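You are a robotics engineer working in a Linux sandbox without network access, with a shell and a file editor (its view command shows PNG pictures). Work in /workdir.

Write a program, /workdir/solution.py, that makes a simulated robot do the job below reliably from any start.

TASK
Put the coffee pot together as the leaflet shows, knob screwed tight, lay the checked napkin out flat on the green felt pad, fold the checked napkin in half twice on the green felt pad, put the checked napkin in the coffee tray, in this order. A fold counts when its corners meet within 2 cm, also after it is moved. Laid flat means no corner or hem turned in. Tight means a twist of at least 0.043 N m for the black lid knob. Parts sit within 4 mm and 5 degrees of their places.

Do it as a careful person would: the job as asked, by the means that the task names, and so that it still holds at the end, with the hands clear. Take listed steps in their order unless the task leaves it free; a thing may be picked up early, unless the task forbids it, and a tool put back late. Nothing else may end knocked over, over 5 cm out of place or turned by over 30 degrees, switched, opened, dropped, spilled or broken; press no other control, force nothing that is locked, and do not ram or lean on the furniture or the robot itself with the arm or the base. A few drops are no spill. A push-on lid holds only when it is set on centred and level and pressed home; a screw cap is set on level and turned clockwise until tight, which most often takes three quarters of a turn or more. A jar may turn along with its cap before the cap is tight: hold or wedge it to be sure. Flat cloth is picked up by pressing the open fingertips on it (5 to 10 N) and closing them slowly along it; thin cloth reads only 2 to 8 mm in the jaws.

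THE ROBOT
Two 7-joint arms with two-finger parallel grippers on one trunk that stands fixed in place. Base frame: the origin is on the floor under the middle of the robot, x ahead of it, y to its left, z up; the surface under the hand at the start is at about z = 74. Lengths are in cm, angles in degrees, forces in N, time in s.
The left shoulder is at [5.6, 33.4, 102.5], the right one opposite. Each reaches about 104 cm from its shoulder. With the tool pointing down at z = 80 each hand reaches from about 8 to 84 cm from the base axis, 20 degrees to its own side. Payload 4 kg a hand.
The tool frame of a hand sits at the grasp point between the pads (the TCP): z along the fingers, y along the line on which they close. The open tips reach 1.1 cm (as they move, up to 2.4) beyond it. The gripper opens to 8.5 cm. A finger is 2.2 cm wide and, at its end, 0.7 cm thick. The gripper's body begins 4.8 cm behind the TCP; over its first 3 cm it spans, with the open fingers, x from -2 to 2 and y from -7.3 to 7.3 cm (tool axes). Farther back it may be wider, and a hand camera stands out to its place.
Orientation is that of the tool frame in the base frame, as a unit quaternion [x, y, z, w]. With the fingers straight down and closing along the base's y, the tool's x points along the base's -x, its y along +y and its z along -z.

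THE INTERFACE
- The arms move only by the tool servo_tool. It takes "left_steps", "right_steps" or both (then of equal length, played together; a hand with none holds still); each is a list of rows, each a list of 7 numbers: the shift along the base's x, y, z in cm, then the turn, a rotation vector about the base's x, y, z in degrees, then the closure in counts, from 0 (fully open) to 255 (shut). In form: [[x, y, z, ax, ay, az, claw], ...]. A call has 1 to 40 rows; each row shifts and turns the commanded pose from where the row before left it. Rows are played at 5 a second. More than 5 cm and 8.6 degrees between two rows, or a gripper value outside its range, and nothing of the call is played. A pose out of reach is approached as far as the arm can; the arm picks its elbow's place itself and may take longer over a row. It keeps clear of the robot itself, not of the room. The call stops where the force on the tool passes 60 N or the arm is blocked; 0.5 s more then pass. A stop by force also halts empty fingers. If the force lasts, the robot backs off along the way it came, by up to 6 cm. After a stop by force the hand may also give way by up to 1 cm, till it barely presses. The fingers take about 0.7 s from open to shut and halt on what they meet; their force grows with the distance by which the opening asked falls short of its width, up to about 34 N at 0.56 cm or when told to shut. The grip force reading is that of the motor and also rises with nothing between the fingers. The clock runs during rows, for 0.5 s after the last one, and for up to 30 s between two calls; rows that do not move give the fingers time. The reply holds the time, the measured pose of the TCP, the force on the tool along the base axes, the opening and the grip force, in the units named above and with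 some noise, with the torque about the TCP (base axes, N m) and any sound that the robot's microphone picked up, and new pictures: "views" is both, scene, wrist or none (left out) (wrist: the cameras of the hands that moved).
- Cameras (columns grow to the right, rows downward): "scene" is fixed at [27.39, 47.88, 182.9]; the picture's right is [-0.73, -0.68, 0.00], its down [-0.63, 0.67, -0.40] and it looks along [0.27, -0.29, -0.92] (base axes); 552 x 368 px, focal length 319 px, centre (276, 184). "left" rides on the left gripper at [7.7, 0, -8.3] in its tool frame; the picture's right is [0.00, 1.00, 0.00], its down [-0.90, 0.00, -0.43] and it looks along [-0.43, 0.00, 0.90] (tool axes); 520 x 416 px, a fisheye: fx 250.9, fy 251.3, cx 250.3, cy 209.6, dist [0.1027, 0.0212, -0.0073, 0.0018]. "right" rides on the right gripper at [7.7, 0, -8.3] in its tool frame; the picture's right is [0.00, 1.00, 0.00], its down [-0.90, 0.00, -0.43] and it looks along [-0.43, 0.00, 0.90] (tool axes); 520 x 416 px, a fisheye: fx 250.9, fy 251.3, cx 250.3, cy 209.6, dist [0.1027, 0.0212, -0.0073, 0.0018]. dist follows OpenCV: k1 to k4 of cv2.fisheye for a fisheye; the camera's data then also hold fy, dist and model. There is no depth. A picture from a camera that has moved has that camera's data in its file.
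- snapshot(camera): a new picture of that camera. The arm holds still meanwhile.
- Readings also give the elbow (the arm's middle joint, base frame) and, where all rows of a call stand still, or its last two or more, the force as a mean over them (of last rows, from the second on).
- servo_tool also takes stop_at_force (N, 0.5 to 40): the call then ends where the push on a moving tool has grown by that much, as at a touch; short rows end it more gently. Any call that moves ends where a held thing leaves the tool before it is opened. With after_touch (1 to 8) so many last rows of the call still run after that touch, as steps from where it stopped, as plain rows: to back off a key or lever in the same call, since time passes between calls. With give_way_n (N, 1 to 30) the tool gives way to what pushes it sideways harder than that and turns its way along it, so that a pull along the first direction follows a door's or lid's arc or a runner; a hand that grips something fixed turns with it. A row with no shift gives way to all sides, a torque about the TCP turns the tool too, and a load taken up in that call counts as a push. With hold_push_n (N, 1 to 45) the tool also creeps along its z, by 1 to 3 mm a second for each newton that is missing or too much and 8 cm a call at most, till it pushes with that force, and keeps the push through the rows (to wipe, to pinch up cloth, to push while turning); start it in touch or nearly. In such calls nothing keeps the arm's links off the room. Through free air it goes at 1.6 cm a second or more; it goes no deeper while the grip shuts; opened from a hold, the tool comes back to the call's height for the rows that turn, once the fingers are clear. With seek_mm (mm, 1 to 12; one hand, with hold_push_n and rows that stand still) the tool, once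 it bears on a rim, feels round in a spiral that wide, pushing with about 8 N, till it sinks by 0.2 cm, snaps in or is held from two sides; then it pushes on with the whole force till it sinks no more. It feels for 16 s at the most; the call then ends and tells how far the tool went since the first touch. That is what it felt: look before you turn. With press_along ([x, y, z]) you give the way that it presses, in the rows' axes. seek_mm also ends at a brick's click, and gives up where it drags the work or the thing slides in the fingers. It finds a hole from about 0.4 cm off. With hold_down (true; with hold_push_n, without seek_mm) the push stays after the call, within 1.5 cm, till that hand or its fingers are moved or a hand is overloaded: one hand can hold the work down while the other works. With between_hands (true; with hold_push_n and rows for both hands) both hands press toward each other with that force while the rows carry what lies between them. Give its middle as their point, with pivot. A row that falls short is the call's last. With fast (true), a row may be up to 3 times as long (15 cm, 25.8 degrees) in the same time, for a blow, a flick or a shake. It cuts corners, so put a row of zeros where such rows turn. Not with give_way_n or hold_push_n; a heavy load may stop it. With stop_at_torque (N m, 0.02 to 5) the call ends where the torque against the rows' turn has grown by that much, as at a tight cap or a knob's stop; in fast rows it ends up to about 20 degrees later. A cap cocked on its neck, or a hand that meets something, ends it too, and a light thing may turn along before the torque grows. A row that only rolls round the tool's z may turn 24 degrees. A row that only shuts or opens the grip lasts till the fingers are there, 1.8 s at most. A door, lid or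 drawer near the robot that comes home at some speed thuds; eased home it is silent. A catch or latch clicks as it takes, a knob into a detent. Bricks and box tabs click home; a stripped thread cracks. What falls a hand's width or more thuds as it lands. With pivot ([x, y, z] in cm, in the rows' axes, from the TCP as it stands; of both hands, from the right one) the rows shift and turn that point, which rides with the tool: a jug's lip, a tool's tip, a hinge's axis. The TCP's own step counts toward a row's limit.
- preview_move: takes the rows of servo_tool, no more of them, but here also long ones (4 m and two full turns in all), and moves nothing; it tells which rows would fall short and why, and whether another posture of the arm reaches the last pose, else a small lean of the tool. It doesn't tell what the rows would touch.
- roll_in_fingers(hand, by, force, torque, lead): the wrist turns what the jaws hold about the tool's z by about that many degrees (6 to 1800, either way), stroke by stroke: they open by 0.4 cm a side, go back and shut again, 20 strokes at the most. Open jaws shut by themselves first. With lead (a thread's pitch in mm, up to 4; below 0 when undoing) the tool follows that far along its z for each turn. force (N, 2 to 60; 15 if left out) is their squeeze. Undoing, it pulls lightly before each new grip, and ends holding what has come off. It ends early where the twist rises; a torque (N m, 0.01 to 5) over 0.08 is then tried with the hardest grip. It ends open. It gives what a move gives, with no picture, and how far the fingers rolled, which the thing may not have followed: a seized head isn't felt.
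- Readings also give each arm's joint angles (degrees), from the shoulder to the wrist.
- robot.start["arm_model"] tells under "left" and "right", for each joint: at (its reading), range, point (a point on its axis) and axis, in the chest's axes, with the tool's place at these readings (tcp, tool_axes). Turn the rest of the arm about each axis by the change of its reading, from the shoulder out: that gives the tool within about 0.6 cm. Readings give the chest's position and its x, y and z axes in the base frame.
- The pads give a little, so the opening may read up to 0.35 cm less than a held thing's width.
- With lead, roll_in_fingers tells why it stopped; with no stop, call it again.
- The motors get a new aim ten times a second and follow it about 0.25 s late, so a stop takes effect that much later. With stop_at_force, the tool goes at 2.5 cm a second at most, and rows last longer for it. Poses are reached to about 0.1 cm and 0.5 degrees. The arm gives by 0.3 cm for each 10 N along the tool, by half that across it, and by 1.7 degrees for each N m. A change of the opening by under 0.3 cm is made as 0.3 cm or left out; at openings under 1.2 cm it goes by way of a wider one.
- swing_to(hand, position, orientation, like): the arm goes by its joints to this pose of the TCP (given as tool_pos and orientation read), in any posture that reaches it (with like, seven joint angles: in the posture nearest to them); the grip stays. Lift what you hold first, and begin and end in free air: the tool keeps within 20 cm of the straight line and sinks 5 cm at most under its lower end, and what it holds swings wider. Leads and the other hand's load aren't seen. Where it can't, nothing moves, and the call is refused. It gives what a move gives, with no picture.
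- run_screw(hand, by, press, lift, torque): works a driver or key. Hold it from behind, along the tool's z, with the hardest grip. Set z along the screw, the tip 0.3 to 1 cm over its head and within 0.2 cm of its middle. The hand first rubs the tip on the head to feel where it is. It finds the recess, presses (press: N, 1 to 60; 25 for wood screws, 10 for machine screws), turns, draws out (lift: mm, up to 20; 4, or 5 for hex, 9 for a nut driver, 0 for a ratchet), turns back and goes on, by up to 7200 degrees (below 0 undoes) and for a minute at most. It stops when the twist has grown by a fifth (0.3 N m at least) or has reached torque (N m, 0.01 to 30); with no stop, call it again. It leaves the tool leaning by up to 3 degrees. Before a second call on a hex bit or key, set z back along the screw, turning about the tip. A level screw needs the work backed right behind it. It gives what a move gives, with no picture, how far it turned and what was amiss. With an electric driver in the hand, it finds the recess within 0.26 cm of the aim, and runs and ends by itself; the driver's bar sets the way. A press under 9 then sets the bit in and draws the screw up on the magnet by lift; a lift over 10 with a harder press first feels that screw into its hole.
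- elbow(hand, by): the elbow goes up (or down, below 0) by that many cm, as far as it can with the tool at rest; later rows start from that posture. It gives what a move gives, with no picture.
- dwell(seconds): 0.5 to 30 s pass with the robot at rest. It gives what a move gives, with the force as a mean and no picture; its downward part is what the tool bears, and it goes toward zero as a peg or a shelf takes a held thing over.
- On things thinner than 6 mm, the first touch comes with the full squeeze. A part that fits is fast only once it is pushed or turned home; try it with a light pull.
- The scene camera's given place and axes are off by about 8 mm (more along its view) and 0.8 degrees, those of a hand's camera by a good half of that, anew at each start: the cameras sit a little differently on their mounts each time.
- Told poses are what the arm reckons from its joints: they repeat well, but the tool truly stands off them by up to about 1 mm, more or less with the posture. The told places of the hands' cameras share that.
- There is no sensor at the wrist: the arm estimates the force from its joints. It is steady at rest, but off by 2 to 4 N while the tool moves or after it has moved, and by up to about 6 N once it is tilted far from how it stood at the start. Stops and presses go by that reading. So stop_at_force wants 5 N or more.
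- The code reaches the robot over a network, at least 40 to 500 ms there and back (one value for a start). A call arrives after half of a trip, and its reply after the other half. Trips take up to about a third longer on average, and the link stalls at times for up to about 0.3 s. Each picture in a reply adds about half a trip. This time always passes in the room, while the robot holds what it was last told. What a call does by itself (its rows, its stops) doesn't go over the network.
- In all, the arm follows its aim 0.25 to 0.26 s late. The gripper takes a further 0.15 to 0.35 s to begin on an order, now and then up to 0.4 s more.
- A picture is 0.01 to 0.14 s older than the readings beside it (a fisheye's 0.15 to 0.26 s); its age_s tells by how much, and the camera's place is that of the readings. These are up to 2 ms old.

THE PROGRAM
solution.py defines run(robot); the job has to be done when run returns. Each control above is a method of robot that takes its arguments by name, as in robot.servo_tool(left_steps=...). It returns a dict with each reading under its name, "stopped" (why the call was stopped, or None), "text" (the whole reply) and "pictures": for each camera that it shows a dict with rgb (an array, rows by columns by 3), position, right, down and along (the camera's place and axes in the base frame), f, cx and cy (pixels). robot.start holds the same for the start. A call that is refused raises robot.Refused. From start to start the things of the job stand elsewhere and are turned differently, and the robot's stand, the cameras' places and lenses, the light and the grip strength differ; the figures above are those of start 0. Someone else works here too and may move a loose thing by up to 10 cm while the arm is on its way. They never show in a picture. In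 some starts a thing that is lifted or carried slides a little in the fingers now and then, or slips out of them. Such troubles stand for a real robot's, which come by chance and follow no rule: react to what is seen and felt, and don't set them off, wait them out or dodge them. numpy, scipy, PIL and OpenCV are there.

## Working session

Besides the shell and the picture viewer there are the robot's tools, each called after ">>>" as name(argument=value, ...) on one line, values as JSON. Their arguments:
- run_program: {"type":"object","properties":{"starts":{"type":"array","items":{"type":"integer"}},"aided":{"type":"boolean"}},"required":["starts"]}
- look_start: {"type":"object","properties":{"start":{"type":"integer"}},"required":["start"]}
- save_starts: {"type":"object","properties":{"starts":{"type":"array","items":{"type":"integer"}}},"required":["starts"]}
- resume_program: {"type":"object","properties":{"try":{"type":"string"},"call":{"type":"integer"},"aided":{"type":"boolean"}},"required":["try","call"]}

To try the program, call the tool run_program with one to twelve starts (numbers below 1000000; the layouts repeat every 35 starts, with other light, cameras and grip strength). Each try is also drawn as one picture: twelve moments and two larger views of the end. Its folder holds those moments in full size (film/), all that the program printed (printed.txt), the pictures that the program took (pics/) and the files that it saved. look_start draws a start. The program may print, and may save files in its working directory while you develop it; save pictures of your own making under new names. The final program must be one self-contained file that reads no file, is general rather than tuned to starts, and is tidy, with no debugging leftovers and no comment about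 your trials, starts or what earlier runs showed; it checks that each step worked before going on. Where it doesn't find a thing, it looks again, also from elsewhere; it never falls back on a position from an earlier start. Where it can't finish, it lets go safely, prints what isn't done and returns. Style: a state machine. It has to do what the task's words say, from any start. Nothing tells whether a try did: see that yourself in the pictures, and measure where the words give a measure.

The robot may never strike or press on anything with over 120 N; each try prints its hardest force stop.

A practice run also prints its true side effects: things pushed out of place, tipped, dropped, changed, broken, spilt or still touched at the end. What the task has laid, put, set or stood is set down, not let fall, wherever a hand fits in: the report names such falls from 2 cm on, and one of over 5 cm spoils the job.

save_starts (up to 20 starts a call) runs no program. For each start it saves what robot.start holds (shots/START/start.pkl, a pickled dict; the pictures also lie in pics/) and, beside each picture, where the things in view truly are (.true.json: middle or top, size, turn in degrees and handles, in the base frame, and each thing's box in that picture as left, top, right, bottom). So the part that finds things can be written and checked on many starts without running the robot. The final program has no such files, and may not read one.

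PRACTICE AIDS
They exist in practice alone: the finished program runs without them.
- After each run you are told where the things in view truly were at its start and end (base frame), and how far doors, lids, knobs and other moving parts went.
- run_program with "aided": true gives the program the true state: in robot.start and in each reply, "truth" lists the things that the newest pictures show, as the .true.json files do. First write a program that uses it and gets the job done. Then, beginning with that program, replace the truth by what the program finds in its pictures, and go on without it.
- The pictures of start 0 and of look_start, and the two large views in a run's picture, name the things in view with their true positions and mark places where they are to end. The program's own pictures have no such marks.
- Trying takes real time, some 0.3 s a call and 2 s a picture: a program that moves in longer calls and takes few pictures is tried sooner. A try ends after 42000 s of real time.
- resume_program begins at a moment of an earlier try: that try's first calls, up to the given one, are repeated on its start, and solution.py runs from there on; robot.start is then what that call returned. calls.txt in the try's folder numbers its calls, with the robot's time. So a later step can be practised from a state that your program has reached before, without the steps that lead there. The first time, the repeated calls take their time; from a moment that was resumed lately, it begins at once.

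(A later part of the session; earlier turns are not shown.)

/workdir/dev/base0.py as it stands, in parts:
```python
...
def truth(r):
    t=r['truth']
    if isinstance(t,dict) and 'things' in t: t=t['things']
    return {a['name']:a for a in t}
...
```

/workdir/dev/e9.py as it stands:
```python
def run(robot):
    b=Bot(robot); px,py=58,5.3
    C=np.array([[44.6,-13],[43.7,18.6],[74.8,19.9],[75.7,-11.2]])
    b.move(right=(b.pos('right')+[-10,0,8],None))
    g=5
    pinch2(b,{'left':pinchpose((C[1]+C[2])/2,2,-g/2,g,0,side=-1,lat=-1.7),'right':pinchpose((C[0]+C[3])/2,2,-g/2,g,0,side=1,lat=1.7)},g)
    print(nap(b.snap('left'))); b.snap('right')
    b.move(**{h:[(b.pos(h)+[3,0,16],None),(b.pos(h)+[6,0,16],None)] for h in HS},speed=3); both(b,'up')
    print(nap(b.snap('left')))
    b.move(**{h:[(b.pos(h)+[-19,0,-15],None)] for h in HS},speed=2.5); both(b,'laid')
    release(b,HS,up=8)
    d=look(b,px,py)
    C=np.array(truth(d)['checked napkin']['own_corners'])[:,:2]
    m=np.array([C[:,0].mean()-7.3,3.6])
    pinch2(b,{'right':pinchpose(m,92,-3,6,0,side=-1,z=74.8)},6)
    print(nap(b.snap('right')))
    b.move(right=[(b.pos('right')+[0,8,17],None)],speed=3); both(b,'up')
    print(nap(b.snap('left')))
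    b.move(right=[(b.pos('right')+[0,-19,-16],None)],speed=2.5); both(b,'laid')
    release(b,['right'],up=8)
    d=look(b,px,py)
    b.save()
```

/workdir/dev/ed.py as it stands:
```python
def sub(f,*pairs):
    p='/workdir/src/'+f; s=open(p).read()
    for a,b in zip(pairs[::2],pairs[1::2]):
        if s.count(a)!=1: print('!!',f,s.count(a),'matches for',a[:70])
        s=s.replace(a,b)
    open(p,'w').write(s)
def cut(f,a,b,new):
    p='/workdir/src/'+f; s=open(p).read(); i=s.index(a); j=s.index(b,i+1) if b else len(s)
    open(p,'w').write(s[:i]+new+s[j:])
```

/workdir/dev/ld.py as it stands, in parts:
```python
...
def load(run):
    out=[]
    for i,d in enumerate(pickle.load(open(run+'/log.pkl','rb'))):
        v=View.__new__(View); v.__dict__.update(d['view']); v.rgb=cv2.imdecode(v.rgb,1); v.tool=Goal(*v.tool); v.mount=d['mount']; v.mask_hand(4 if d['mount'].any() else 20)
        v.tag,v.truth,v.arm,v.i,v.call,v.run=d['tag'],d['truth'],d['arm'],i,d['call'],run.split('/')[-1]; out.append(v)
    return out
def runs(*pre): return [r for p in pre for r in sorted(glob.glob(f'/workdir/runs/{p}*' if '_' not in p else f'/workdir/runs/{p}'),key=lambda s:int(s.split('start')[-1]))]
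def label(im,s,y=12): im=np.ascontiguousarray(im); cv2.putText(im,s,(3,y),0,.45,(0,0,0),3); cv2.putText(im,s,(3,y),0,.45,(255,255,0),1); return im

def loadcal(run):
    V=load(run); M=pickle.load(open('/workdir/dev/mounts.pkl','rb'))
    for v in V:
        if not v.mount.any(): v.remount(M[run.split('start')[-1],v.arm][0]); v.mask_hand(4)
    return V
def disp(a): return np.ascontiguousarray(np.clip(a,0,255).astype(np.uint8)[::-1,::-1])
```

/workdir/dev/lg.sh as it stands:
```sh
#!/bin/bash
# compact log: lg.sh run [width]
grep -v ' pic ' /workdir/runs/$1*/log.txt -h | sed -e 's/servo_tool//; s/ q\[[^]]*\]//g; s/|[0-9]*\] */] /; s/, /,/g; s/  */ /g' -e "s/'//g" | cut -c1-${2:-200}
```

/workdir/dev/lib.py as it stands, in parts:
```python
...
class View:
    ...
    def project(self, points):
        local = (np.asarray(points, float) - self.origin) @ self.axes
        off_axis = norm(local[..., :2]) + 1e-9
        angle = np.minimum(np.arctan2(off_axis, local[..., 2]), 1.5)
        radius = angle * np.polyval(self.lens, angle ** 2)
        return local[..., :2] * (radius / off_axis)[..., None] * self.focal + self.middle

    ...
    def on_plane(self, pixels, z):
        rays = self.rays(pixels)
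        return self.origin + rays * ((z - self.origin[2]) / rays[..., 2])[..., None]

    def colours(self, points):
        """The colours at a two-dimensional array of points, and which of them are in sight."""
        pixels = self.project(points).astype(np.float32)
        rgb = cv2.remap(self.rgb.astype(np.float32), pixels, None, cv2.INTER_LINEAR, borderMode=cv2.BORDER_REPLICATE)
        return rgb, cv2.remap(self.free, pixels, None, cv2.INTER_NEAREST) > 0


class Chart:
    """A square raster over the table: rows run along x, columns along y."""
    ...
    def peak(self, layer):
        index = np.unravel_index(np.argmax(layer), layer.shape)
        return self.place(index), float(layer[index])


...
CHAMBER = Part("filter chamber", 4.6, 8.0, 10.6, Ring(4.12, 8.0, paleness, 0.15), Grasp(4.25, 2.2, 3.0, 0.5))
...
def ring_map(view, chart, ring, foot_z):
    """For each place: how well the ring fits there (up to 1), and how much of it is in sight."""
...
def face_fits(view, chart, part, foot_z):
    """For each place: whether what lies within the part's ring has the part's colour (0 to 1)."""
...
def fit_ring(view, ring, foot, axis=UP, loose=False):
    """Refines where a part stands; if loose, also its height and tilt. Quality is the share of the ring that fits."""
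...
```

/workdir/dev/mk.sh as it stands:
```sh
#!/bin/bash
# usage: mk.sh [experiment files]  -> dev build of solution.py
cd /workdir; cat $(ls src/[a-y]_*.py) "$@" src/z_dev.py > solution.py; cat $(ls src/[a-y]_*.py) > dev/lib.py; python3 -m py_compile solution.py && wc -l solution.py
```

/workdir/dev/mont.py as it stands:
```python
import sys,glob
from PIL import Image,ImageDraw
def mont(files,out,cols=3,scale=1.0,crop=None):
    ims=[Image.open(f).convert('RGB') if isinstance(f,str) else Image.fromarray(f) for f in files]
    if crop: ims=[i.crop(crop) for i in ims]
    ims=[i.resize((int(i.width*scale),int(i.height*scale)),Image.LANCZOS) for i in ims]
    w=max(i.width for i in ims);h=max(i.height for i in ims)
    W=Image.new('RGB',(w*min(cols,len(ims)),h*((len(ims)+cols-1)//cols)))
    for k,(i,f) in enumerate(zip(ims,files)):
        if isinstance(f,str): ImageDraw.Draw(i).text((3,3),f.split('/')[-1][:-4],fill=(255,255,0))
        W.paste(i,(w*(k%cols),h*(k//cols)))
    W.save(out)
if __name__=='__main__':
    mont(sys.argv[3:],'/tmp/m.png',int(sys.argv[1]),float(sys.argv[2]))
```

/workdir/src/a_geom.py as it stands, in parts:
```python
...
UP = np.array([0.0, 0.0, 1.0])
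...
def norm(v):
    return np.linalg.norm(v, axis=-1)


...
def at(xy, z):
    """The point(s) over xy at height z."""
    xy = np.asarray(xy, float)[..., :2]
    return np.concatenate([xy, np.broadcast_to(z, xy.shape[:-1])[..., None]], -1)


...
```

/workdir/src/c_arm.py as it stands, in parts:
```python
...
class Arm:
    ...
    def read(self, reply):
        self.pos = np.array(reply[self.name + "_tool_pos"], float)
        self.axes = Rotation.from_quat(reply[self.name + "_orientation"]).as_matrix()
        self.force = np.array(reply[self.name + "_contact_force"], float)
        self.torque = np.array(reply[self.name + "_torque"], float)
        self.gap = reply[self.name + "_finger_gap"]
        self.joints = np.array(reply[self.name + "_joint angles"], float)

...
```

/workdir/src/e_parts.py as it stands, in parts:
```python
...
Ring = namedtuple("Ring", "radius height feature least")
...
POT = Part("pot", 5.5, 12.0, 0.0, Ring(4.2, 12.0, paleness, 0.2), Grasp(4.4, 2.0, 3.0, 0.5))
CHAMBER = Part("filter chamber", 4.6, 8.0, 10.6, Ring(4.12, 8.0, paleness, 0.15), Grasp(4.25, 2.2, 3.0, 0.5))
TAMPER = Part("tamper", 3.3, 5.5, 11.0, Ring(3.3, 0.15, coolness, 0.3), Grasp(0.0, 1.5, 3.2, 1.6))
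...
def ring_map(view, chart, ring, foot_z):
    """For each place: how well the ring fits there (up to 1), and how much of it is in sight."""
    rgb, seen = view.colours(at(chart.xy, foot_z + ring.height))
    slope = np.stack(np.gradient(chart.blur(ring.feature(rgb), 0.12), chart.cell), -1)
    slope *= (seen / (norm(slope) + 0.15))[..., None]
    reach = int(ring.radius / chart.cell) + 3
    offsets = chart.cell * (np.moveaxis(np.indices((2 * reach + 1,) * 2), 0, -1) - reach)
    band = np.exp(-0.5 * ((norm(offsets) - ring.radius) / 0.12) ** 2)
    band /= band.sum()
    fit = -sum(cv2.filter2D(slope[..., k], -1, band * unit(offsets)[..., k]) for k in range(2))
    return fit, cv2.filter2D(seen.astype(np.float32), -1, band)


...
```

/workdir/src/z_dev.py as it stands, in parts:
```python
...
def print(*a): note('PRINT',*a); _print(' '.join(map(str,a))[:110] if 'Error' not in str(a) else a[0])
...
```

>>> run_program(starts=[1,4,8,3,5,7,9,10,11,12,14,16], aided=true)

```text
start 1: the program ran to its end; ended at 348 s after 155 calls; force stops 0; side effects: none; picture: runs/022_start1/film.png
truly, at the start (base frame, cm): blue enamel pot middle [65.6, 41.9, 80.0], turned -3.0 degrees; filter chamber middle [72.8, 59.4, 78.0], turned 3.0 degrees; coffee tamper middle [58.7, 53.6, 76.7], turned -78.0 degrees; water sieve middle [44.7, 63.5, 74.9], turned 30.0 degrees; enamel lid middle [44.8, 42.1, 75.5], turned -172.0 degrees; black lid knob middle [55.6, 72.8, 75.1], turned -65.0 degrees; checked napkin middle [49.9, -21.1, 75.7], its own corners [[43.6, -12.6, 74.4], [40.6, -18.7, 75.1], [61.1, -23.3, 74.1], [53.5, -15.2, 74.1]], 23% lying open; green felt pad top [58.0, 15.3, 74.4], turned -90.0 degrees; coffee tray top [83.2, -15.6, 74.5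], turned -86.0 degrees
truly, at the end (base frame, cm): blue enamel pot middle [65.6, 42.0, 80.0], turned -3.0 degrees; filter chamber middle [65.9, 42.0, 88.6], turned 14.0 degrees; enamel lid middle [65.9, 41.9, 93.5], turned -47.0 degrees; black lid knob middle [65.9, 41.9, 95.7], turned -176.0 degrees; checked napkin middle [49.9, -21.1, 75.7], its own corners [[43.6, -12.6, 74.4], [40.6, -18.7, 75.1], [61.1, -23.3, 74.1], [53.5, -15.2, 74.1]], 23% lying open; green felt pad top [58.0, 15.3, 74.4], turned -90.0 degrees; coffee tray top [83.2, -15.6, 74.5], turned -86.0 degrees; leaflet middle [87.7, 28.8, 87.3], turned -90.0 degrees

start 4: the program ran to its end; ended at 510 s after 222 calls; force stops 0; side effects: none; picture: runs/022_start4/film.png
truly, at the start (base frame, cm): blue enamel pot middle [62.9, 25.7, 80.0], turned 3.0 degrees; filter chamber middle [74.4, 39.5, 78.0], turned -179.0 degrees; coffee tamper middle [64.3, 53.5, 76.7], turned -34.0 degrees; water sieve middle [44.0, 41.1, 74.9], turned 82.0 degrees; enamel lid middle [44.2, 28.9, 75.5], turned -4.0 degrees; black lid knob middle [60.3, 38.9, 75.1], turned -51.0 degrees; checked napkin middle [48.8, -38.3, 75.7], its own corners [[39.8, -28.1, 77.2], [38.9, -34.6, 75.0], [57.0, -41.7, 74.1], [51.0, -33.8, 74.7]], 25% lying open; green felt pad top [58.0, 0.3, 74.4], turned -90.0 degrees; coffee tray top [80.2, -31.1, 74.5], turned -54.0 degrees
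truly, at the end (base frame, cm): blue enamel pot middle [62.9, 25.7, 80.0], turned 3.0 degrees; filter chamber middle [63.2, 25.7, 88.6], turned 167.0 degrees; water sieve middle [63.3, 25.7, 91.9], turned 50.0 degrees; enamel lid middle [63.3, 25.6, 93.5], turned -131.0 degrees; black lid knob middle [63.3, 25.6, 95.7], turned -105.0 degrees; checked napkin middle [48.8, -38.3, 75.7], its own corners [[39.8, -28.1, 77.2], [38.9, -34.6, 75.0], [57.0, -41.7, 74.1], [51.0, -33.8, 74.7]], 25% lying open; green felt pad top [58.0, 0.3, 74.4], turned -90.0 degrees; coffee tray top [80.2, -31.1, 74.5], turned -54.0 degrees
offer: stopped in row 9 (left hand): the held thing left the tool; the commanded pose is now the measured one

start 8: the program ran to its end; ended at 307 s after 151 calls; force stops 0; side effects: none; picture: runs/022_start8/film.png
truly, at the start (base frame, cm): blue enamel pot middle [70.8, 23.2, 80.0], turned 0.0 degrees; filter chamber middle [67.5, 35.0, 78.0], turned -90.0 degrees; coffee tamper middle [74.7, 47.2, 76.7], turned 142.0 degrees; water sieve middle [50.7, 42.6, 74.9], turned 95.0 degrees; enamel lid middle [52.0, 21.6, 75.5], turned -84.0 degrees; black lid knob middle [51.5, 30.7, 75.1], turned 150.0 degrees; checked napkin middle [51.8, -40.8, 75.6], its own corners [[45.0, -32.5, 74.1], [41.5, -40.5, 75.0], [62.3, -44.3, 74.2], [52.2, -35.5, 74.8]], 23% lying open; green felt pad top [58.0, -4.7, 74.4], turned -90.0 degrees; coffee tray top [87.5, -28.6, 74.5], turned -118.0 degrees
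truly, at the end (base frame, cm): blue enamel pot middle [70.8, 23.2, 80.0], turned 0.0 degrees; filter chamber middle [71.1, 23.2, 88.6], turned -101.0 degrees; enamel lid middle [71.3, 23.1, 93.5], turned 117.0 degrees; black lid knob middle [71.3, 23.1, 95.7], turned 78.0 degrees; checked napkin middle [51.8, -40.8, 75.6], its own corners [[45.0, -32.5, 74.1], [41.5, -40.5, 75.0], [62.3, -44.3, 74.2], [52.2, -35.5, 74.8]], 23% lying open; green felt pad top [58.0, -4.7, 74.4], turned -90.0 degrees; coffee tray top [87.5, -28.6, 74.5], turned -118.0 degrees; leaflet middle [95.0, 14.0, 87.3], turned -91.0 degrees

start 3: the program ran to its end; ended at 162 s after 88 calls; force stops 0; side effects: none; picture: runs/022_start3/film.png
truly, at the start (base frame, cm): blue enamel pot middle [65.5, 25.6, 80.0], turned 5.0 degrees; filter chamber middle [74.2, 49.6, 78.0], turned -169.0 degrees; coffee tamper middle [51.0, 38.2, 76.7], turned -113.0 degrees; water sieve middle [55.7, 50.9, 74.9], turned -74.0 degrees; enamel lid middle [47.4, 23.9, 75.5], turned 102.0 degrees; black lid knob middle [43.2, 39.4, 75.1], turned 148.0 degrees; checked napkin middle [47.8, -29.4, 75.9], its own corners [[45.2, -19.9, 74.1], [38.5, -26.3, 74.2], [52.6, -30.5, 77.5], [50.9, -24.6, 74.7]], 19% lying open; green felt pad top [58.0, 0.3, 74.4], turned -90.0 degrees; coffee tray top [77.7, -37.0, 74.5], turned -113.0 degrees; coffee tray middle [77.7, -37.0, 75.5], turned -113.0 degrees
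truly, at the end (base frame, cm): blue enamel pot middle [65.5, 25.6, 80.0], turned 5.0 degrees; filter chamber middle [68.1, 50.9, 78.5], turned 143.0 degrees; coffee tamper middle [51.0, 38.2, 76.7], turned -113.0 degrees; water sieve middle [55.7, 50.9, 74.9], turned -74.0 degrees; enamel lid middle [47.4, 23.9, 75.5], turned 102.0 degrees; black lid knob middle [43.2, 39.4, 75.1], turned 148.0 degrees; checked napkin middle [47.8, -29.4, 75.9], its own corners [[45.2, -19.9, 74.1], [38.5, -26.3, 74.2], [52.6, -30.5, 77.5], [50.9, -24.6, 74.7]], 19% lying open; green felt pad top [58.0, 0.3, 74.4], turned -90.0 degrees; coffee tray top [77.7, -37.0, 74.5], turned -113.0 degrees
pick: the filter chamber is not where it was
offer: stopped in row 5 (left hand): the held thing left the tool; the commanded pose is now the measured one
Not done: putting the coffee pot together

start 5: the program ran to its end; ended at 194 s after 117 calls; force stops 0; side effects: none; picture: runs/022_start5/film.png
truly, at the start (base frame, cm): blue enamel pot middle [67.5, 29.8, 80.0], turned 24.0 degrees; filter chamber middle [75.0, 46.5, 78.0], turned 94.0 degrees; coffee tamper middle [61.5, 45.4, 76.7], turned 124.0 degrees; water sieve middle [51.8, 60.1, 74.9], turned -166.0 degrees; enamel lid middle [47.2, 35.0, 75.5], turned -18.0 degrees; black lid knob middle [51.9, 47.5, 75.1], turned -37.0 degrees; checked napkin middle [56.9, -21.4, 75.5], its own corners [[49.5, -11.1, 74.5], [47.5, -18.6, 75.4], [66.1, -27.6, 74.1], [58.1, -14.6, 75.8]], 24% lying open; green felt pad top [63.0, 5.3, 74.4], turned -90.0 degrees; coffee tray top [89.7, -28.6, 74.5], turned -68.0 degrees
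truly, at the end (base frame, cm): blue enamel pot middle [67.5, 29.8, 80.0], turned 24.0 degrees; filter chamber middle [75.0, 46.5, 78.0], turned 94.0 degrees; coffee tamper middle [61.5, 45.4, 76.7], turned 124.0 degrees; water sieve middle [51.8, 60.1, 74.9], turned -166.0 degrees; enamel lid middle [47.2, 35.0, 75.5], turned -18.0 degrees; black lid knob middle [51.9, 47.5, 75.1], turned -37.0 degrees; checked napkin middle [56.9, -21.4, 75.5], its own corners [[49.5, -11.1, 74.5], [47.5, -18.6, 75.4], [66.1, -27.6, 74.1], [58.1, -14.6, 75.8]], 24% lying open; green felt pad top [63.0, 5.3, 74.4], turned -90.0 degrees; coffee tray top [89.7, -28.6, 74.5], turned -68.0 degrees; leaflet middle [96.4, 16.8, 87.3], turned -74.0 degrees
pick: the filter chamber is not where it was
pick: the filter chamber is not where it was
pick: the filter chamber is not where it was
pick: the filter chamber is not where it was
pick: the filter chamber is not where it was
pick: the filter chamber is not where it was
pick: the filter chamber is not where it was
pick: the filter chamber is not where it was
Not done: putting the coffee pot together

start 7: the program ran to its end; ended at 347 s after 169 calls; force stops 0; side effects: none; picture: runs/022_start7/film.png
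truly, at the start (base frame, cm): blue enamel pot middle [68.4, 40.0, 80.0], turned -3.0 degrees; filter chamber middle [67.9, 52.7, 78.0], turned -81.0 degrees; coffee tamper middle [50.1, 54.6, 76.7], turned 36.0 degrees; water sieve middle [50.0, 67.5, 74.9], turned 104.0 degrees; enamel lid middle [46.3, 39.4, 75.5], turned -94.0 degrees; black lid knob middle [62.7, 63.2, 75.1], turned 28.0 degrees; checked napkin middle [48.9, -18.4, 76.1], its own corners [[41.9, -8.6, 74.1], [40.3, -19.7, 74.1], [50.7, -18.5, 80.0], [50.6, -11.0, 74.1]], 20% lying open; green felt pad top [58.0, 15.3, 74.4], turned -90.0 degrees; coffee tray top [75.4, -18.1, 74.5], turned -87.0 degrees
truly, at the end (base frame, cm): blue enamel pot middle [68.4, 40.0, 80.0], turned -3.0 degrees; filter chamber middle [68.7, 39.9, 88.6], turned -95.0 degrees; enamel lid middle [68.9, 39.9, 93.5], turned 145.0 degrees; black lid knob middle [68.9, 39.9, 95.7], turned -40.0 degrees; checked napkin middle [48.9, -18.4, 76.1], its own corners [[41.9, -8.6, 74.1], [40.3, -19.7, 74.1], [50.7, -18.5, 80.0], [50.6, -11.0, 74.1]], 20% lying open; green felt pad top [58.0, 15.3, 74.4], turned -90.0 degrees; coffee tray top [75.4, -18.1, 74.5], turned -87.0 degrees; leaflet middle [91.1, 34.0, 87.3], turned -91.0 degrees; coffee tray middle [75.4, -18.1, 75.5], turned -87.0 degrees
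pick: stopped in row 3 (left hand): the held thing left the tool; the commanded pose is now the measured one

start 9: the program ran to its end; ended at 216 s after 117 calls; force stops 0; side effects: none; picture: runs/022_start9/film.png
truly, at the start (base frame, cm): blue enamel pot middle [65.2, 29.8, 80.0], turned 15.0 degrees; filter chamber middle [67.0, 51.6, 78.0], turned 1.0 degrees; coffee tamper middle [55.9, 44.4, 76.7], turned -82.0 degrees; water sieve middle [53.6, 57.3, 74.9], turned 31.0 degrees; enamel lid middle [43.4, 31.3, 75.5], turned -128.0 degrees; black lid knob middle [47.9, 42.5, 75.1], turned -133.0 degrees; checked napkin middle [49.0, -24.4, 76.2], its own corners [[44.4, -15.5, 74.1], [39.8, -23.6, 75.0], [56.9, -28.3, 74.5], [50.9, -19.0, 74.2]], 18% lying open; green felt pad top [58.0, 5.3, 74.4], turned -90.0 degrees; coffee tray top [76.8, -27.1, 74.5], turned -92.0 degrees
truly, at the end (base frame, cm): blue enamel pot middle [65.2, 29.8, 80.0], turned 15.0 degrees; filter chamber middle [67.0, 51.6, 78.0], turned 1.0 degrees; coffee tamper middle [55.9, 44.4, 76.7], turned -82.0 degrees; water sieve middle [53.6, 57.3, 74.9], turned 31.0 degrees; enamel lid middle [43.4, 31.3, 75.5], turned -128.0 degrees; black lid knob middle [47.9, 42.5, 75.1], turned -133.0 degrees; checked napkin middle [49.0, -24.4, 76.2], its own corners [[44.4, -15.5, 74.1], [39.8, -23.6, 75.0], [56.9, -28.3, 74.5], [50.9, -19.0, 74.2]], 18% lying open; green felt pad top [58.0, 5.3, 74.4], turned -90.0 degrees; coffee tray top [76.8, -27.1, 74.5], turned -92.0 degrees; leaflet middle [90.9, 33.6, 87.3], turned -86.0 degrees
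pick: the filter chamber is not where it was
pick: the filter chamber is not where it was
pick: the filter chamber is not where it was
pick: the filter chamber is not where it was
pick: the filter chamber is not where it was
pick: the filter chamber is not where it was
pick: the filter chamber is not where it was
pick: the filter chamber is not where it was
Not done: putting the coffee pot together

start 10: the program ran to its end; ended at 368 s after 156 calls; force stops 0; side effects: none; picture: runs/022_start10/film.png
truly, at the start (base frame, cm): blue enamel pot middle [69.4, 38.9, 80.0], turned -15.0 degrees; filter chamber middle [72.1, 59.3, 78.0], turned -70.0 degrees; coffee tamper middle [57.6, 63.0, 76.7], turned -3.0 degrees; water sieve middle [50.7, 48.4, 74.9], turned -80.0 degrees; enamel lid middle [48.2, 33.3, 75.5], turned -44.0 degrees; black lid knob middle [46.2, 62.5, 75.1], turned -40.0 degrees; checked napkin middle [56.6, -26.0, 75.5], its own corners [[48.7, -13.9, 74.1], [46.5, -22.2, 74.7], [63.4, -32.3, 74.1], [62.2, -20.2, 74.4]], 31% lying open; green felt pad top [63.0, 10.3, 74.4], turned -90.0 degrees; coffee tray top [82.4, -24.0, 74.5], turned -72.0 degrees
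truly, at the end (base frame, cm): blue enamel pot middle [69.4, 39.0, 80.0], turned -15.0 degrees; filter chamber middle [69.6, 39.0, 88.6], turned -87.0 degrees; water sieve middle [69.8, 38.9, 91.9], turned -111.0 degrees; enamel lid middle [69.9, 38.9, 93.5], turned 132.0 degrees; black lid knob middle [69.9, 38.9, 95.7], turned -149.0 degrees; checked napkin middle [56.6, -26.0, 75.5], its own corners [[48.7, -13.9, 74.1], [46.5, -22.2, 74.7], [63.4, -32.3, 74.1], [62.2, -20.2, 74.4]], 31% lying open; green felt pad top [63.0, 10.3, 74.4], turned -90.0 degrees; coffee tray top [82.4, -24.0, 74.5], turned -72.0 degrees

start 11: the program ran to its end; ended at 492 s after 200 calls; force stops 0; side effects: none; picture: runs/022_start11/film.png
truly, at the start (base frame, cm): blue enamel pot middle [71.1, 21.6, 80.0], turned 2.0 degrees; filter chamber middle [74.5, 39.7, 78.0], turned -148.0 degrees; coffee tamper middle [48.2, 49.2, 76.7], turned -108.0 degrees; water sieve middle [48.1, 35.1, 74.9], turned -69.0 degrees; enamel lid middle [42.0, 20.2, 75.5], turned -169.0 degrees; black lid knob middle [58.9, 41.3, 75.1], turned 66.0 degrees; checked napkin middle [49.3, -39.8, 75.9], its own corners [[46.1, -30.7, 74.1], [40.6, -36.5, 74.1], [53.1, -41.2, 78.1], [56.5, -35.7, 74.7]], 20% lying open; green felt pad top [58.0, -4.7, 74.4], turned -90.0 degrees; coffee tray top [88.7, -34.3, 74.5], turned -57.0 degrees
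truly, at the end (base frame, cm): blue enamel pot middle [71.1, 21.6, 80.0], turned 2.0 degrees; filter chamber middle [71.5, 21.7, 88.6], turned -164.0 degrees; water sieve middle [71.6, 21.8, 91.9], turned 167.0 degrees; enamel lid middle [71.7, 21.7, 93.5], turned 145.0 degrees; black lid knob middle [71.7, 21.7, 95.7], turned 96.0 degrees; checked napkin middle [49.3, -39.8, 75.9], its own corners [[46.1, -30.7, 74.1], [40.6, -36.5, 74.1], [53.1, -41.2, 78.1], [56.5, -35.7, 74.7]], 20% lying open; green felt pad top [58.0, -4.7, 74.4], turned -90.0 degrees; coffee tray top [88.7, -34.3, 74.5], turned -57.0 degrees; leaflet middle [94.9, 10.2, 87.3], turned -89.0 degrees

start 12: the program ran to its end; ended at 313 s after 154 calls; force stops 0; side effects: none; picture: runs/022_start12/film.png
truly, at the start (base frame, cm): blue enamel pot middle [67.4, 30.2, 80.0], turned 17.0 degrees; filter chamber middle [75.6, 51.2, 78.0], turned -141.0 degrees; coffee tamper middle [59.3, 46.1, 76.7], turned -99.0 degrees; water sieve middle [44.9, 54.4, 74.9], turned 83.0 degrees; enamel lid middle [42.7, 31.5, 75.5], turned -109.0 degrees; black lid knob middle [63.1, 57.4, 75.1], turned 155.0 degrees; checked napkin middle [49.5, -29.6, 75.7], its own corners [[39.5, -21.4, 74.1], [39.2, -28.6, 74.8], [57.7, -30.1, 74.1], [49.8, -23.4, 74.6]], 23% lying open; green felt pad top [58.0, 5.3, 74.4], turned -90.0 degrees; coffee tray top [85.5, -26.0, 74.5], turned -93.0 degrees
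truly, at the end (base frame, cm): blue enamel pot middle [67.4, 30.2, 80.0], turned 17.0 degrees; filter chamber middle [67.7, 30.3, 88.6], turned -180.0 degrees; water sieve middle [67.7, 30.2, 91.9], turned 39.0 degrees; enamel lid middle [67.8, 30.2, 93.5], turned 62.0 degrees; black lid knob middle [67.8, 30.2, 95.7], turned 53.0 degrees; checked napkin middle [49.5, -29.6, 75.7], its own corners [[39.5, -21.4, 74.1], [39.2, -28.6, 74.8], [57.7, -30.1, 74.1], [49.8, -23.4, 74.6]], 23% lying open; green felt pad top [58.0, 5.3, 74.4], turned -90.0 degrees; coffee tray top [85.5, -26.0, 74.5], turned -93.0 degrees; leaflet middle [92.5, 21.0, 87.3], turned -82.0 degrees

start 14: the program ran to its end; ended at 185 s after 117 calls; force stops 0; side effects: none; picture: runs/022_start14/film.png
truly, at the start (base frame, cm): blue enamel pot middle [65.1, 20.4, 80.0], turned 8.0 degrees; filter chamber middle [66.8, 35.6, 78.0], turned -86.0 degrees; coffee tamper middle [63.9, 48.9, 76.7], turned -88.0 degrees; water sieve middle [51.6, 49.4, 74.9], turned 11.0 degrees; enamel lid middle [44.1, 27.0, 75.5], turned 164.0 degrees; black lid knob middle [53.7, 31.8, 75.1], turned -87.0 degrees; checked napkin middle [47.7, -38.5, 76.0], its own corners [[40.4, -29.7, 74.1], [37.3, -39.1, 74.7], [58.4, -42.7, 74.1], [52.2, -31.3, 75.6]], 28% lying open; green felt pad top [58.0, -4.7, 74.4], turned -90.0 degrees; coffee tray top [78.9, -39.7, 74.5], turned -99.0 degrees
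truly, at the end (base frame, cm): blue enamel pot middle [65.1, 20.4, 80.0], turned 8.0 degrees; filter chamber middle [66.8, 35.6, 78.0], turned -86.0 degrees; coffee tamper middle [63.9, 48.9, 76.7], turned -88.0 degrees; water sieve middle [51.6, 49.4, 74.9], turned 11.0 degrees; enamel lid middle [44.1, 27.0, 75.5], turned 164.0 degrees; black lid knob middle [53.7, 31.8, 75.1], turned -87.0 degrees; checked napkin middle [47.7, -38.5, 76.0], its own corners [[40.4, -29.7, 74.1], [37.3, -39.1, 74.7], [58.4, -42.7, 74.1], [52.2, -31.3, 75.6]], 28% lying open; green felt pad top [58.0, -4.7, 74.4], turned -90.0 degrees; coffee tray top [78.9, -39.7, 74.5], turned -99.0 degrees; leaflet middle [92.2, 25.6, 87.3], turned -89.0 degrees
pick: the filter chamber is not where it was
pick: the filter chamber is not where it was
pick: the filter chamber is not where it was
pick: the filter chamber is not where it was
pick: the filter chamber is not where it was
pick: the filter chamber is not where it was
pick: the filter chamber is not where it was
pick: the filter chamber is not where it was
Not done: putting the coffee pot together

start 16: the program ran to its end; ended at 351 s after 153 calls; force stops 0; side effects: none; picture: runs/022_start16/film.png
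truly, at the start (base frame, cm): blue enamel pot middle [60.8, 32.5, 80.0], turned 100.0 degrees; filter chamber middle [67.7, 55.5, 78.0], turned -172.0 degrees; coffee tamper middle [54.2, 58.2, 76.7], turned 33.0 degrees; water sieve middle [46.1, 42.8, 74.9], turned -103.0 degrees; enamel lid middle [42.9, 29.1, 75.5], turned 75.0 degrees; black lid knob middle [40.4, 58.2, 75.1], turned 112.0 degrees; checked napkin middle [51.0, -24.2, 75.6], its own corners [[43.1, -16.3, 74.1], [40.8, -23.6, 75.4], [60.7, -28.3, 74.1], [53.3, -19.2, 75.9]], 26% lying open; green felt pad top [58.0, 5.3, 74.4], turned -90.0 degrees; coffee tray top [84.9, -28.4, 74.5], turned -95.0 degrees
truly, at the end (base frame, cm): blue enamel pot middle [60.8, 32.5, 80.0], turned 100.0 degrees; filter chamber middle [60.8, 32.9, 88.6], turned 135.0 degrees; enamel lid middle [61.0, 32.9, 93.5], turned -88.0 degrees; black lid knob middle [61.0, 32.9, 95.7], turned -4.0 degrees; checked napkin middle [51.0, -24.2, 75.6], its own corners [[43.1, -16.3, 74.1], [40.8, -23.6, 75.4], [60.7, -28.3, 74.1], [53.3, -19.2, 75.9]], 26% lying open; green felt pad top [58.0, 5.3, 74.4], turned -90.0 degrees; coffee tray top [84.9, -28.4, 74.5], turned -95.0 degrees
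```

```bash
cd /workdir; for s in 5 9 14; do dev/lg.sh 022_start$s 120 | grep -v '] #' | grep -i 'chamber' | head -5; done; for s in 3 4 7; do echo == $s; dev/lg.sh 022_start$s 150 | grep -B5 -A1 'PRINT.*left the tool'; done; dev/lg.sh 022_start4 150 | grep -A32 'PRINT.*left the tool' | grep -v '] #'; grep -h 'risen' runs/022*/log.txt
```

```text
[55] survey filter chamber [74.86 46.59 74. ] 0.39
[62] sight filter chamber [74.94 46.59 74. ] 0.06
[62] PRINT pick: the filter chamber is not where it was
[72] survey filter chamber [74.81 46.51 74. ] 0.41
[80] sight filter chamber [74.94 46.6 74. ] 0.03
[59] survey filter chamber [66.93 51.73 74. ] 0.40
[67] sight filter chamber [66.99 51.67 74. ] 0.10
[67] PRINT pick: the filter chamber is not where it was
[79] survey filter chamber [66.89 51.7 74. ] 0.40
[87] sight filter chamber [66.97 51.68 74. ] 0.10
[54] survey filter chamber [66.74 35.62 74. ] 0.35
[61] sight filter chamber [66.82 35.65 74. ] 0.03
[61] PRINT pick: the filter chamber is not where it was
[71] survey filter chamber [66.65 35.68 74. ] 0.35
[78] sight filter chamber [66.56 32.56 74. ] 0.01
== 3
[95] #43 |l [72.78,54.77,82.22] F[1.0,0.6,0.7] T-0.19 g0.48 
[95] gripped filter chamber 0.48 nominal [-0.2 -0.13 -0. 0. ] 0.18
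[97] #45 |l [72.76,54.88,84.64] F[1.9,0.9,-1.7] T-0.02 g0.48 
[97] STATE offer 1
[99] #46 |l [70.98,54.25,95.55] F[-0.7,2.0,-0.7] T0.01 g0.0 STOP stopped in row 5 (left hand): the held thing left the tool; the commanded pose is now
[99] PRINT offer: stopped in row 5 (left hand): the held thing left the tool; the commanded pose is now the measured one
[99] STATE recover 2
== 4
[164] #86 |l [44.26,28.88,78.94] F[1.1,1.9,1.2] T0.0 g0.56 
[164] gripped lid 0.56 nominal [ 0.07 0.05 -0.05 0. ] 0.15
[165] #88 |l [44.28,28.86,81.41] F[0.9,1.4,1.0] T-0.09 g0.56 
[165] STATE offer 1
[167] #89 |l [50.45,27.58,97.54] F[1.1,0.4,-0.2] T0.09 g0.0 STOP stopped in row 9 (left hand): the held thing left the tool; the commanded pose is now
[167] PRINT offer: stopped in row 9 (left hand): the held thing left the tool; the commanded pose is now the measured one
[167] STATE recover 1
== 7
[89] sight tamper [49.93 54.57 74. ] 0.59
[91] #46 {stop_at_force: 10} |l [49.91,54.58,80.33] F[0.8,-0.3,-1.2] T0.28 g3.24 
[92] #47 |l [49.94,54.59,80.34] F[0.1,-0.5,-1.7] T0.29 g1.56 
[92] gripped tamper 1.56 nominal [-0.17 -0.03 0.05 0. ] 0.06
[94] #49 |l [49.98,54.63,82.87] F[0.4,-0.7,-1.1] T0.1 g0.0 STOP stopped in row 3 (left hand): the held thing left the tool; the commanded pose is now 
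[94] PRINT pick: stopped in row 3 (left hand): the held thing left the tool; the commanded pose is now the measured one
[94] STATE recover 1
[167] PRINT offer: stopped in row 9 (left hand): the held thing left the tool; the commanded pose is now the measured one
[167] STATE recover 1
[171] STATE survey 1
[178] survey pot [63.05 25.76 91. ] 0.52
[178] survey lid [45.79 34.48 74. ] 0.76
[178] survey knob [60.37 38.88 74. ] 0.61
[178] STATE pick 2
[182] sight lid [45.91 34.47 74. ] 0.81
[184] sight lid [45.83 34.47 74. ] 0.68
[187] gripped lid 0.56 nominal [0.02 0. 0.05 0. ] 0.21
[188] STATE offer 2
[192] below [-0.06 -0.06 -0. ] 0.65
[192] slid -0.03
[192] held lid 0.56 nominal [0.06 0. 0.06 0. ]
[192] STATE seat 1
[199] short -0.00
[202] STATE inspect 1
[216|275] risen 0.57 [ 0.05 -0.01  0.72]
[228|279] risen 0.66 [0.   0.   0.76]
[213|238] risen 0.72 [0.04 0.05 0.74]
[184|214] risen 0.75 [-0.01  0.01  0.75]
[216|270] risen 0.69 [0.08 0.02 0.66]
[238|273] risen 0.54 [-0.01 -0.05  0.7 ]
[214|241] risen 0.45 [0.05 0.02 0.65]
[180|212] risen 0.63 [-0.03  0.    0.74]
```

```bash
cd /workdir; cat > dev/t_leaf.py <<'E'
from ld import *
ims=[]
for s in (5,9,14):
    V=load(runs(f'022_start{s}')[0])
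    v=[v for v in V if v.tag.startswith('take')][0]
    foot=at(np.array(v.truth['filter chamber']['centre']),74.)
    ch=Chart(foot,9,.15); fit,seen=ring_map(v,ch,CHAMBER.ring,74); ff=face_fits(v,ch,CHAMBER,74)
    print(s,ch.read(fit,foot),ch.read(seen,foot),ch.read(ff,foot),fit_ring(v,CHAMBER.ring,foot).quality,v.origin-foot)
    ims.append(v.rgb)
V=load(runs('022_start3')[0]); v=[v for v in V if v.call>47][1]; ims.append(v.rgb); print(v.truth['filter chamber'])
mont(ims,'/workdir/dev/o.png',4,0.75)
E
python3 dev/t_leaf.py
```

```text
5 0.08029915 1.0 1.0 0.5222222222222223 [ 7.67  1.45 20.61]
9 0.1218141 1.0 1.0 0.6333333333333333 [ 6.74  2.15 19.91]
14 0.07489158 1.0 1.0 0.45555555555555555 [ 7.55  0.41 20.89]
{'name': 'filter chamber', 'centre': [68.1, 50.9, 78.5], 'size': [9.2, 9.2, 8.0], 'yaw': 143.0, 'tilt': 92, 'foot_top_z': [71.9, 85.2]}
```

View /workdir/dev/o.png

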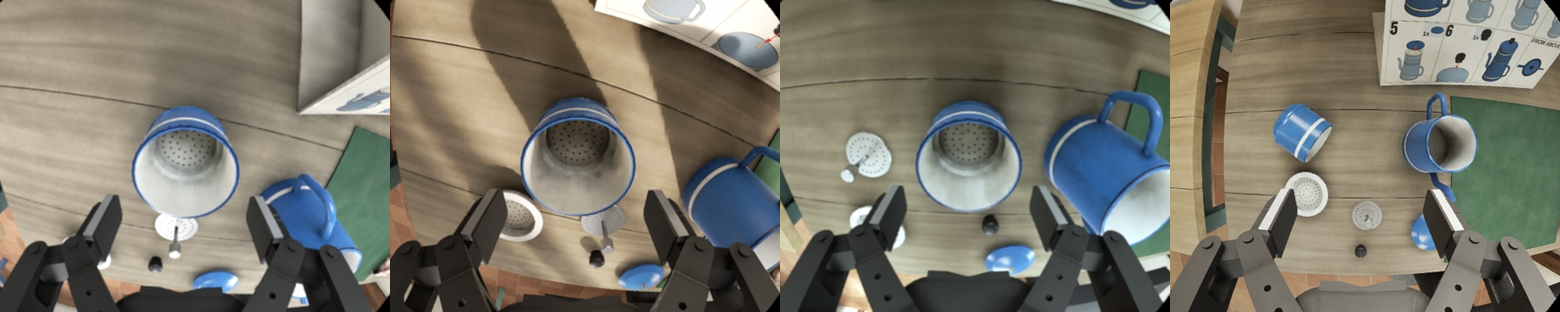

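```bash
cd /workdir; cat > dev/t_leaf.py <<'E'
from ld import *
for s in (5,9,14,1,12):
    V=load(runs(f'022_start{s}')[0])
    for v in [v for v in V if v.tag.startswith('take')][:1 if s in (5,9,14) else 2]+[v for v in V if 'survey' in v.tag][1:2]+[v for v in V if 'inspect' in v.tag][:1]:
        foot=np.array(v.truth['filter chamber']['centre'])-4*UP
        ch=Chart(foot,6,.15); o=[]
        for r in (3.8,3.9,4.0,4.1,4.2):
            fit,seen=ring_map(v,ch,CHAMBER.ring._replace(radius=r),foot[2]); fit*=norm(ch.xy-foot[:2])<.6; o.append(ch.peak(fit)[1])
        print(s,v.tag[:12],np.array(o),v.origin-foot, (v.tool.pos-foot))
v=[v for v in load(runs('022_start14')[0]) if v.tag.startswith('take')][0]
foot=np.array(v.truth['filter chamber']['centre'])-4*UP
ch=Chart(foot,6,.03); im=v.colours(at(ch.xy,82))[0]; im[abs(norm(ch.xy-foot[:2])-4.12)<.015]=(255,0,0)
cv2.imwrite('/workdir/dev/o.png',disp(im)[...,::-1])
E
python3 dev/t_leaf.py
```

```text
5 take<pick<ru [0.58 0.62 0.49 0.18 0.07] [ 7.67  1.45 20.61] [-0.2   0.02 12.45]
5 look<survey< [0.56 0.63 0.62 0.47 0.19] [-9.37 -3.26 39.21] [-13.21  -3.24  28.48]
9 take<pick<ru [0.61 0.68 0.57 0.24 0.04] [ 6.74  2.15 19.91] [-0.1   0.23 12.48]
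9 look<survey< [0.59 0.66 0.64 0.45 0.1 ] [-6.81 -8.55 38.19] [-10.12  -8.36  28.44]
14 take<pick<ru [0.62 0.64 0.48 0.15 0.04] [ 7.55  0.41 20.89] [-0.08  0.04 12.45]
14 look<survey< [0.55 0.63 0.63 0.48 0.16] [-6.5  -2.37 39.3 ] [-9.86 -2.36 28.44]
1 take<pick<ru [0.5  0.62 0.59 0.36 0.04] [ 6.68  0.05 20.98] [-0.82 -0.29 12.5 ]
1 take<pick<ru [0.4  0.43 0.39 0.29 0.19] [ 7.67 -4.03 19.67] [ 0.19 -4.31 11.17]
1 look<survey< [0.5  0.58 0.62 0.56 0.35] [-12.65  -6.07  39.41] [-15.89  -6.15  28.5 ]
1 look<look_do [0.5  0.65 0.71 0.6  0.28] [-0.29  0.11 31.11] [-5.45 -0.78 21.05]
12 take<pick<ru [0.56 0.69 0.66 0.4  0.  ] [ 5.18  3.71 20.79] [-0.98 -0.13 12.57]
12 take<pick<ru [0.48 0.52 0.54 0.4  0.19] [ 3.77  7.65 19.37] [-2.38  3.79 11.12]
12 look<survey< [0.49 0.56 0.6  0.59 0.48] [-15.47  -8.15  39.07] [-18.57  -7.85  28.54]
12 look<look_do [0.52 0.68 0.73 0.6  0.26] [-0.51 -0.38 30.86] [-5.5   0.23 21.09]
```

View /workdir/dev/o.png

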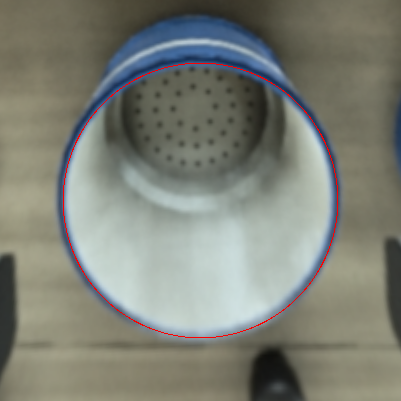

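```bash
cd /workdir; python3 - <<'E'
import sys; sys.path.insert(0,'dev')
from ed import *
sub('e_parts.py','''    band = np.exp(-0.5 * ((norm(offsets) - ring.radius) / 0.12) ** 2)
''','''    inset = 0.18 if ring.feature is paleness else 0.0  # blurring spreads a thin rim inward
    band = np.exp(-0.5 * ((norm(offsets) - ring.radius + inset) / 0.12) ** 2)
''','Ring(4.12, 8.0, paleness, 0.15)','Ring(4.12, 8.0, paleness, 0.2)')
E
dev/mk.sh; cat > dev/t_heap.py <<'E'
from ld import *
ims=[]
for r in runs('019'):
    V=[v for v in loadcal(r) if v.tag=='heap']
    if not ims: print([(v.origin,v.tool.pos) for v in V])
    v=V[0]; t=v.truth['checked napkin']; ch=Chart(t['centre'],15.5,.08)
    im=v.colours(at(ch.xy,74.3))[0]; im=disp(im)
    for k,c in enumerate(t['own_corners']):
        p=v.on_plane(v.project(np.array(c)),74.3); i,j=im.shape[0]-1-(p[:2]-ch.corner)/ch.cell
        cv2.circle(im,(int(j),int(i)),7,(0,0,255),1); cv2.putText(im,str(k),(int(j)+7,int(i)+12),0,.45,(0,0,255),1)
    ims.append(label(im,v.run))
mont(ims,'/workdir/dev/o.png',4,1)
E
python3 dev/t_heap.py
```

```text
1119 solution.py
[(array([ 50.79, -17.91, 111.99]), array([ 45.57, -17.74, 102.43]))]
```

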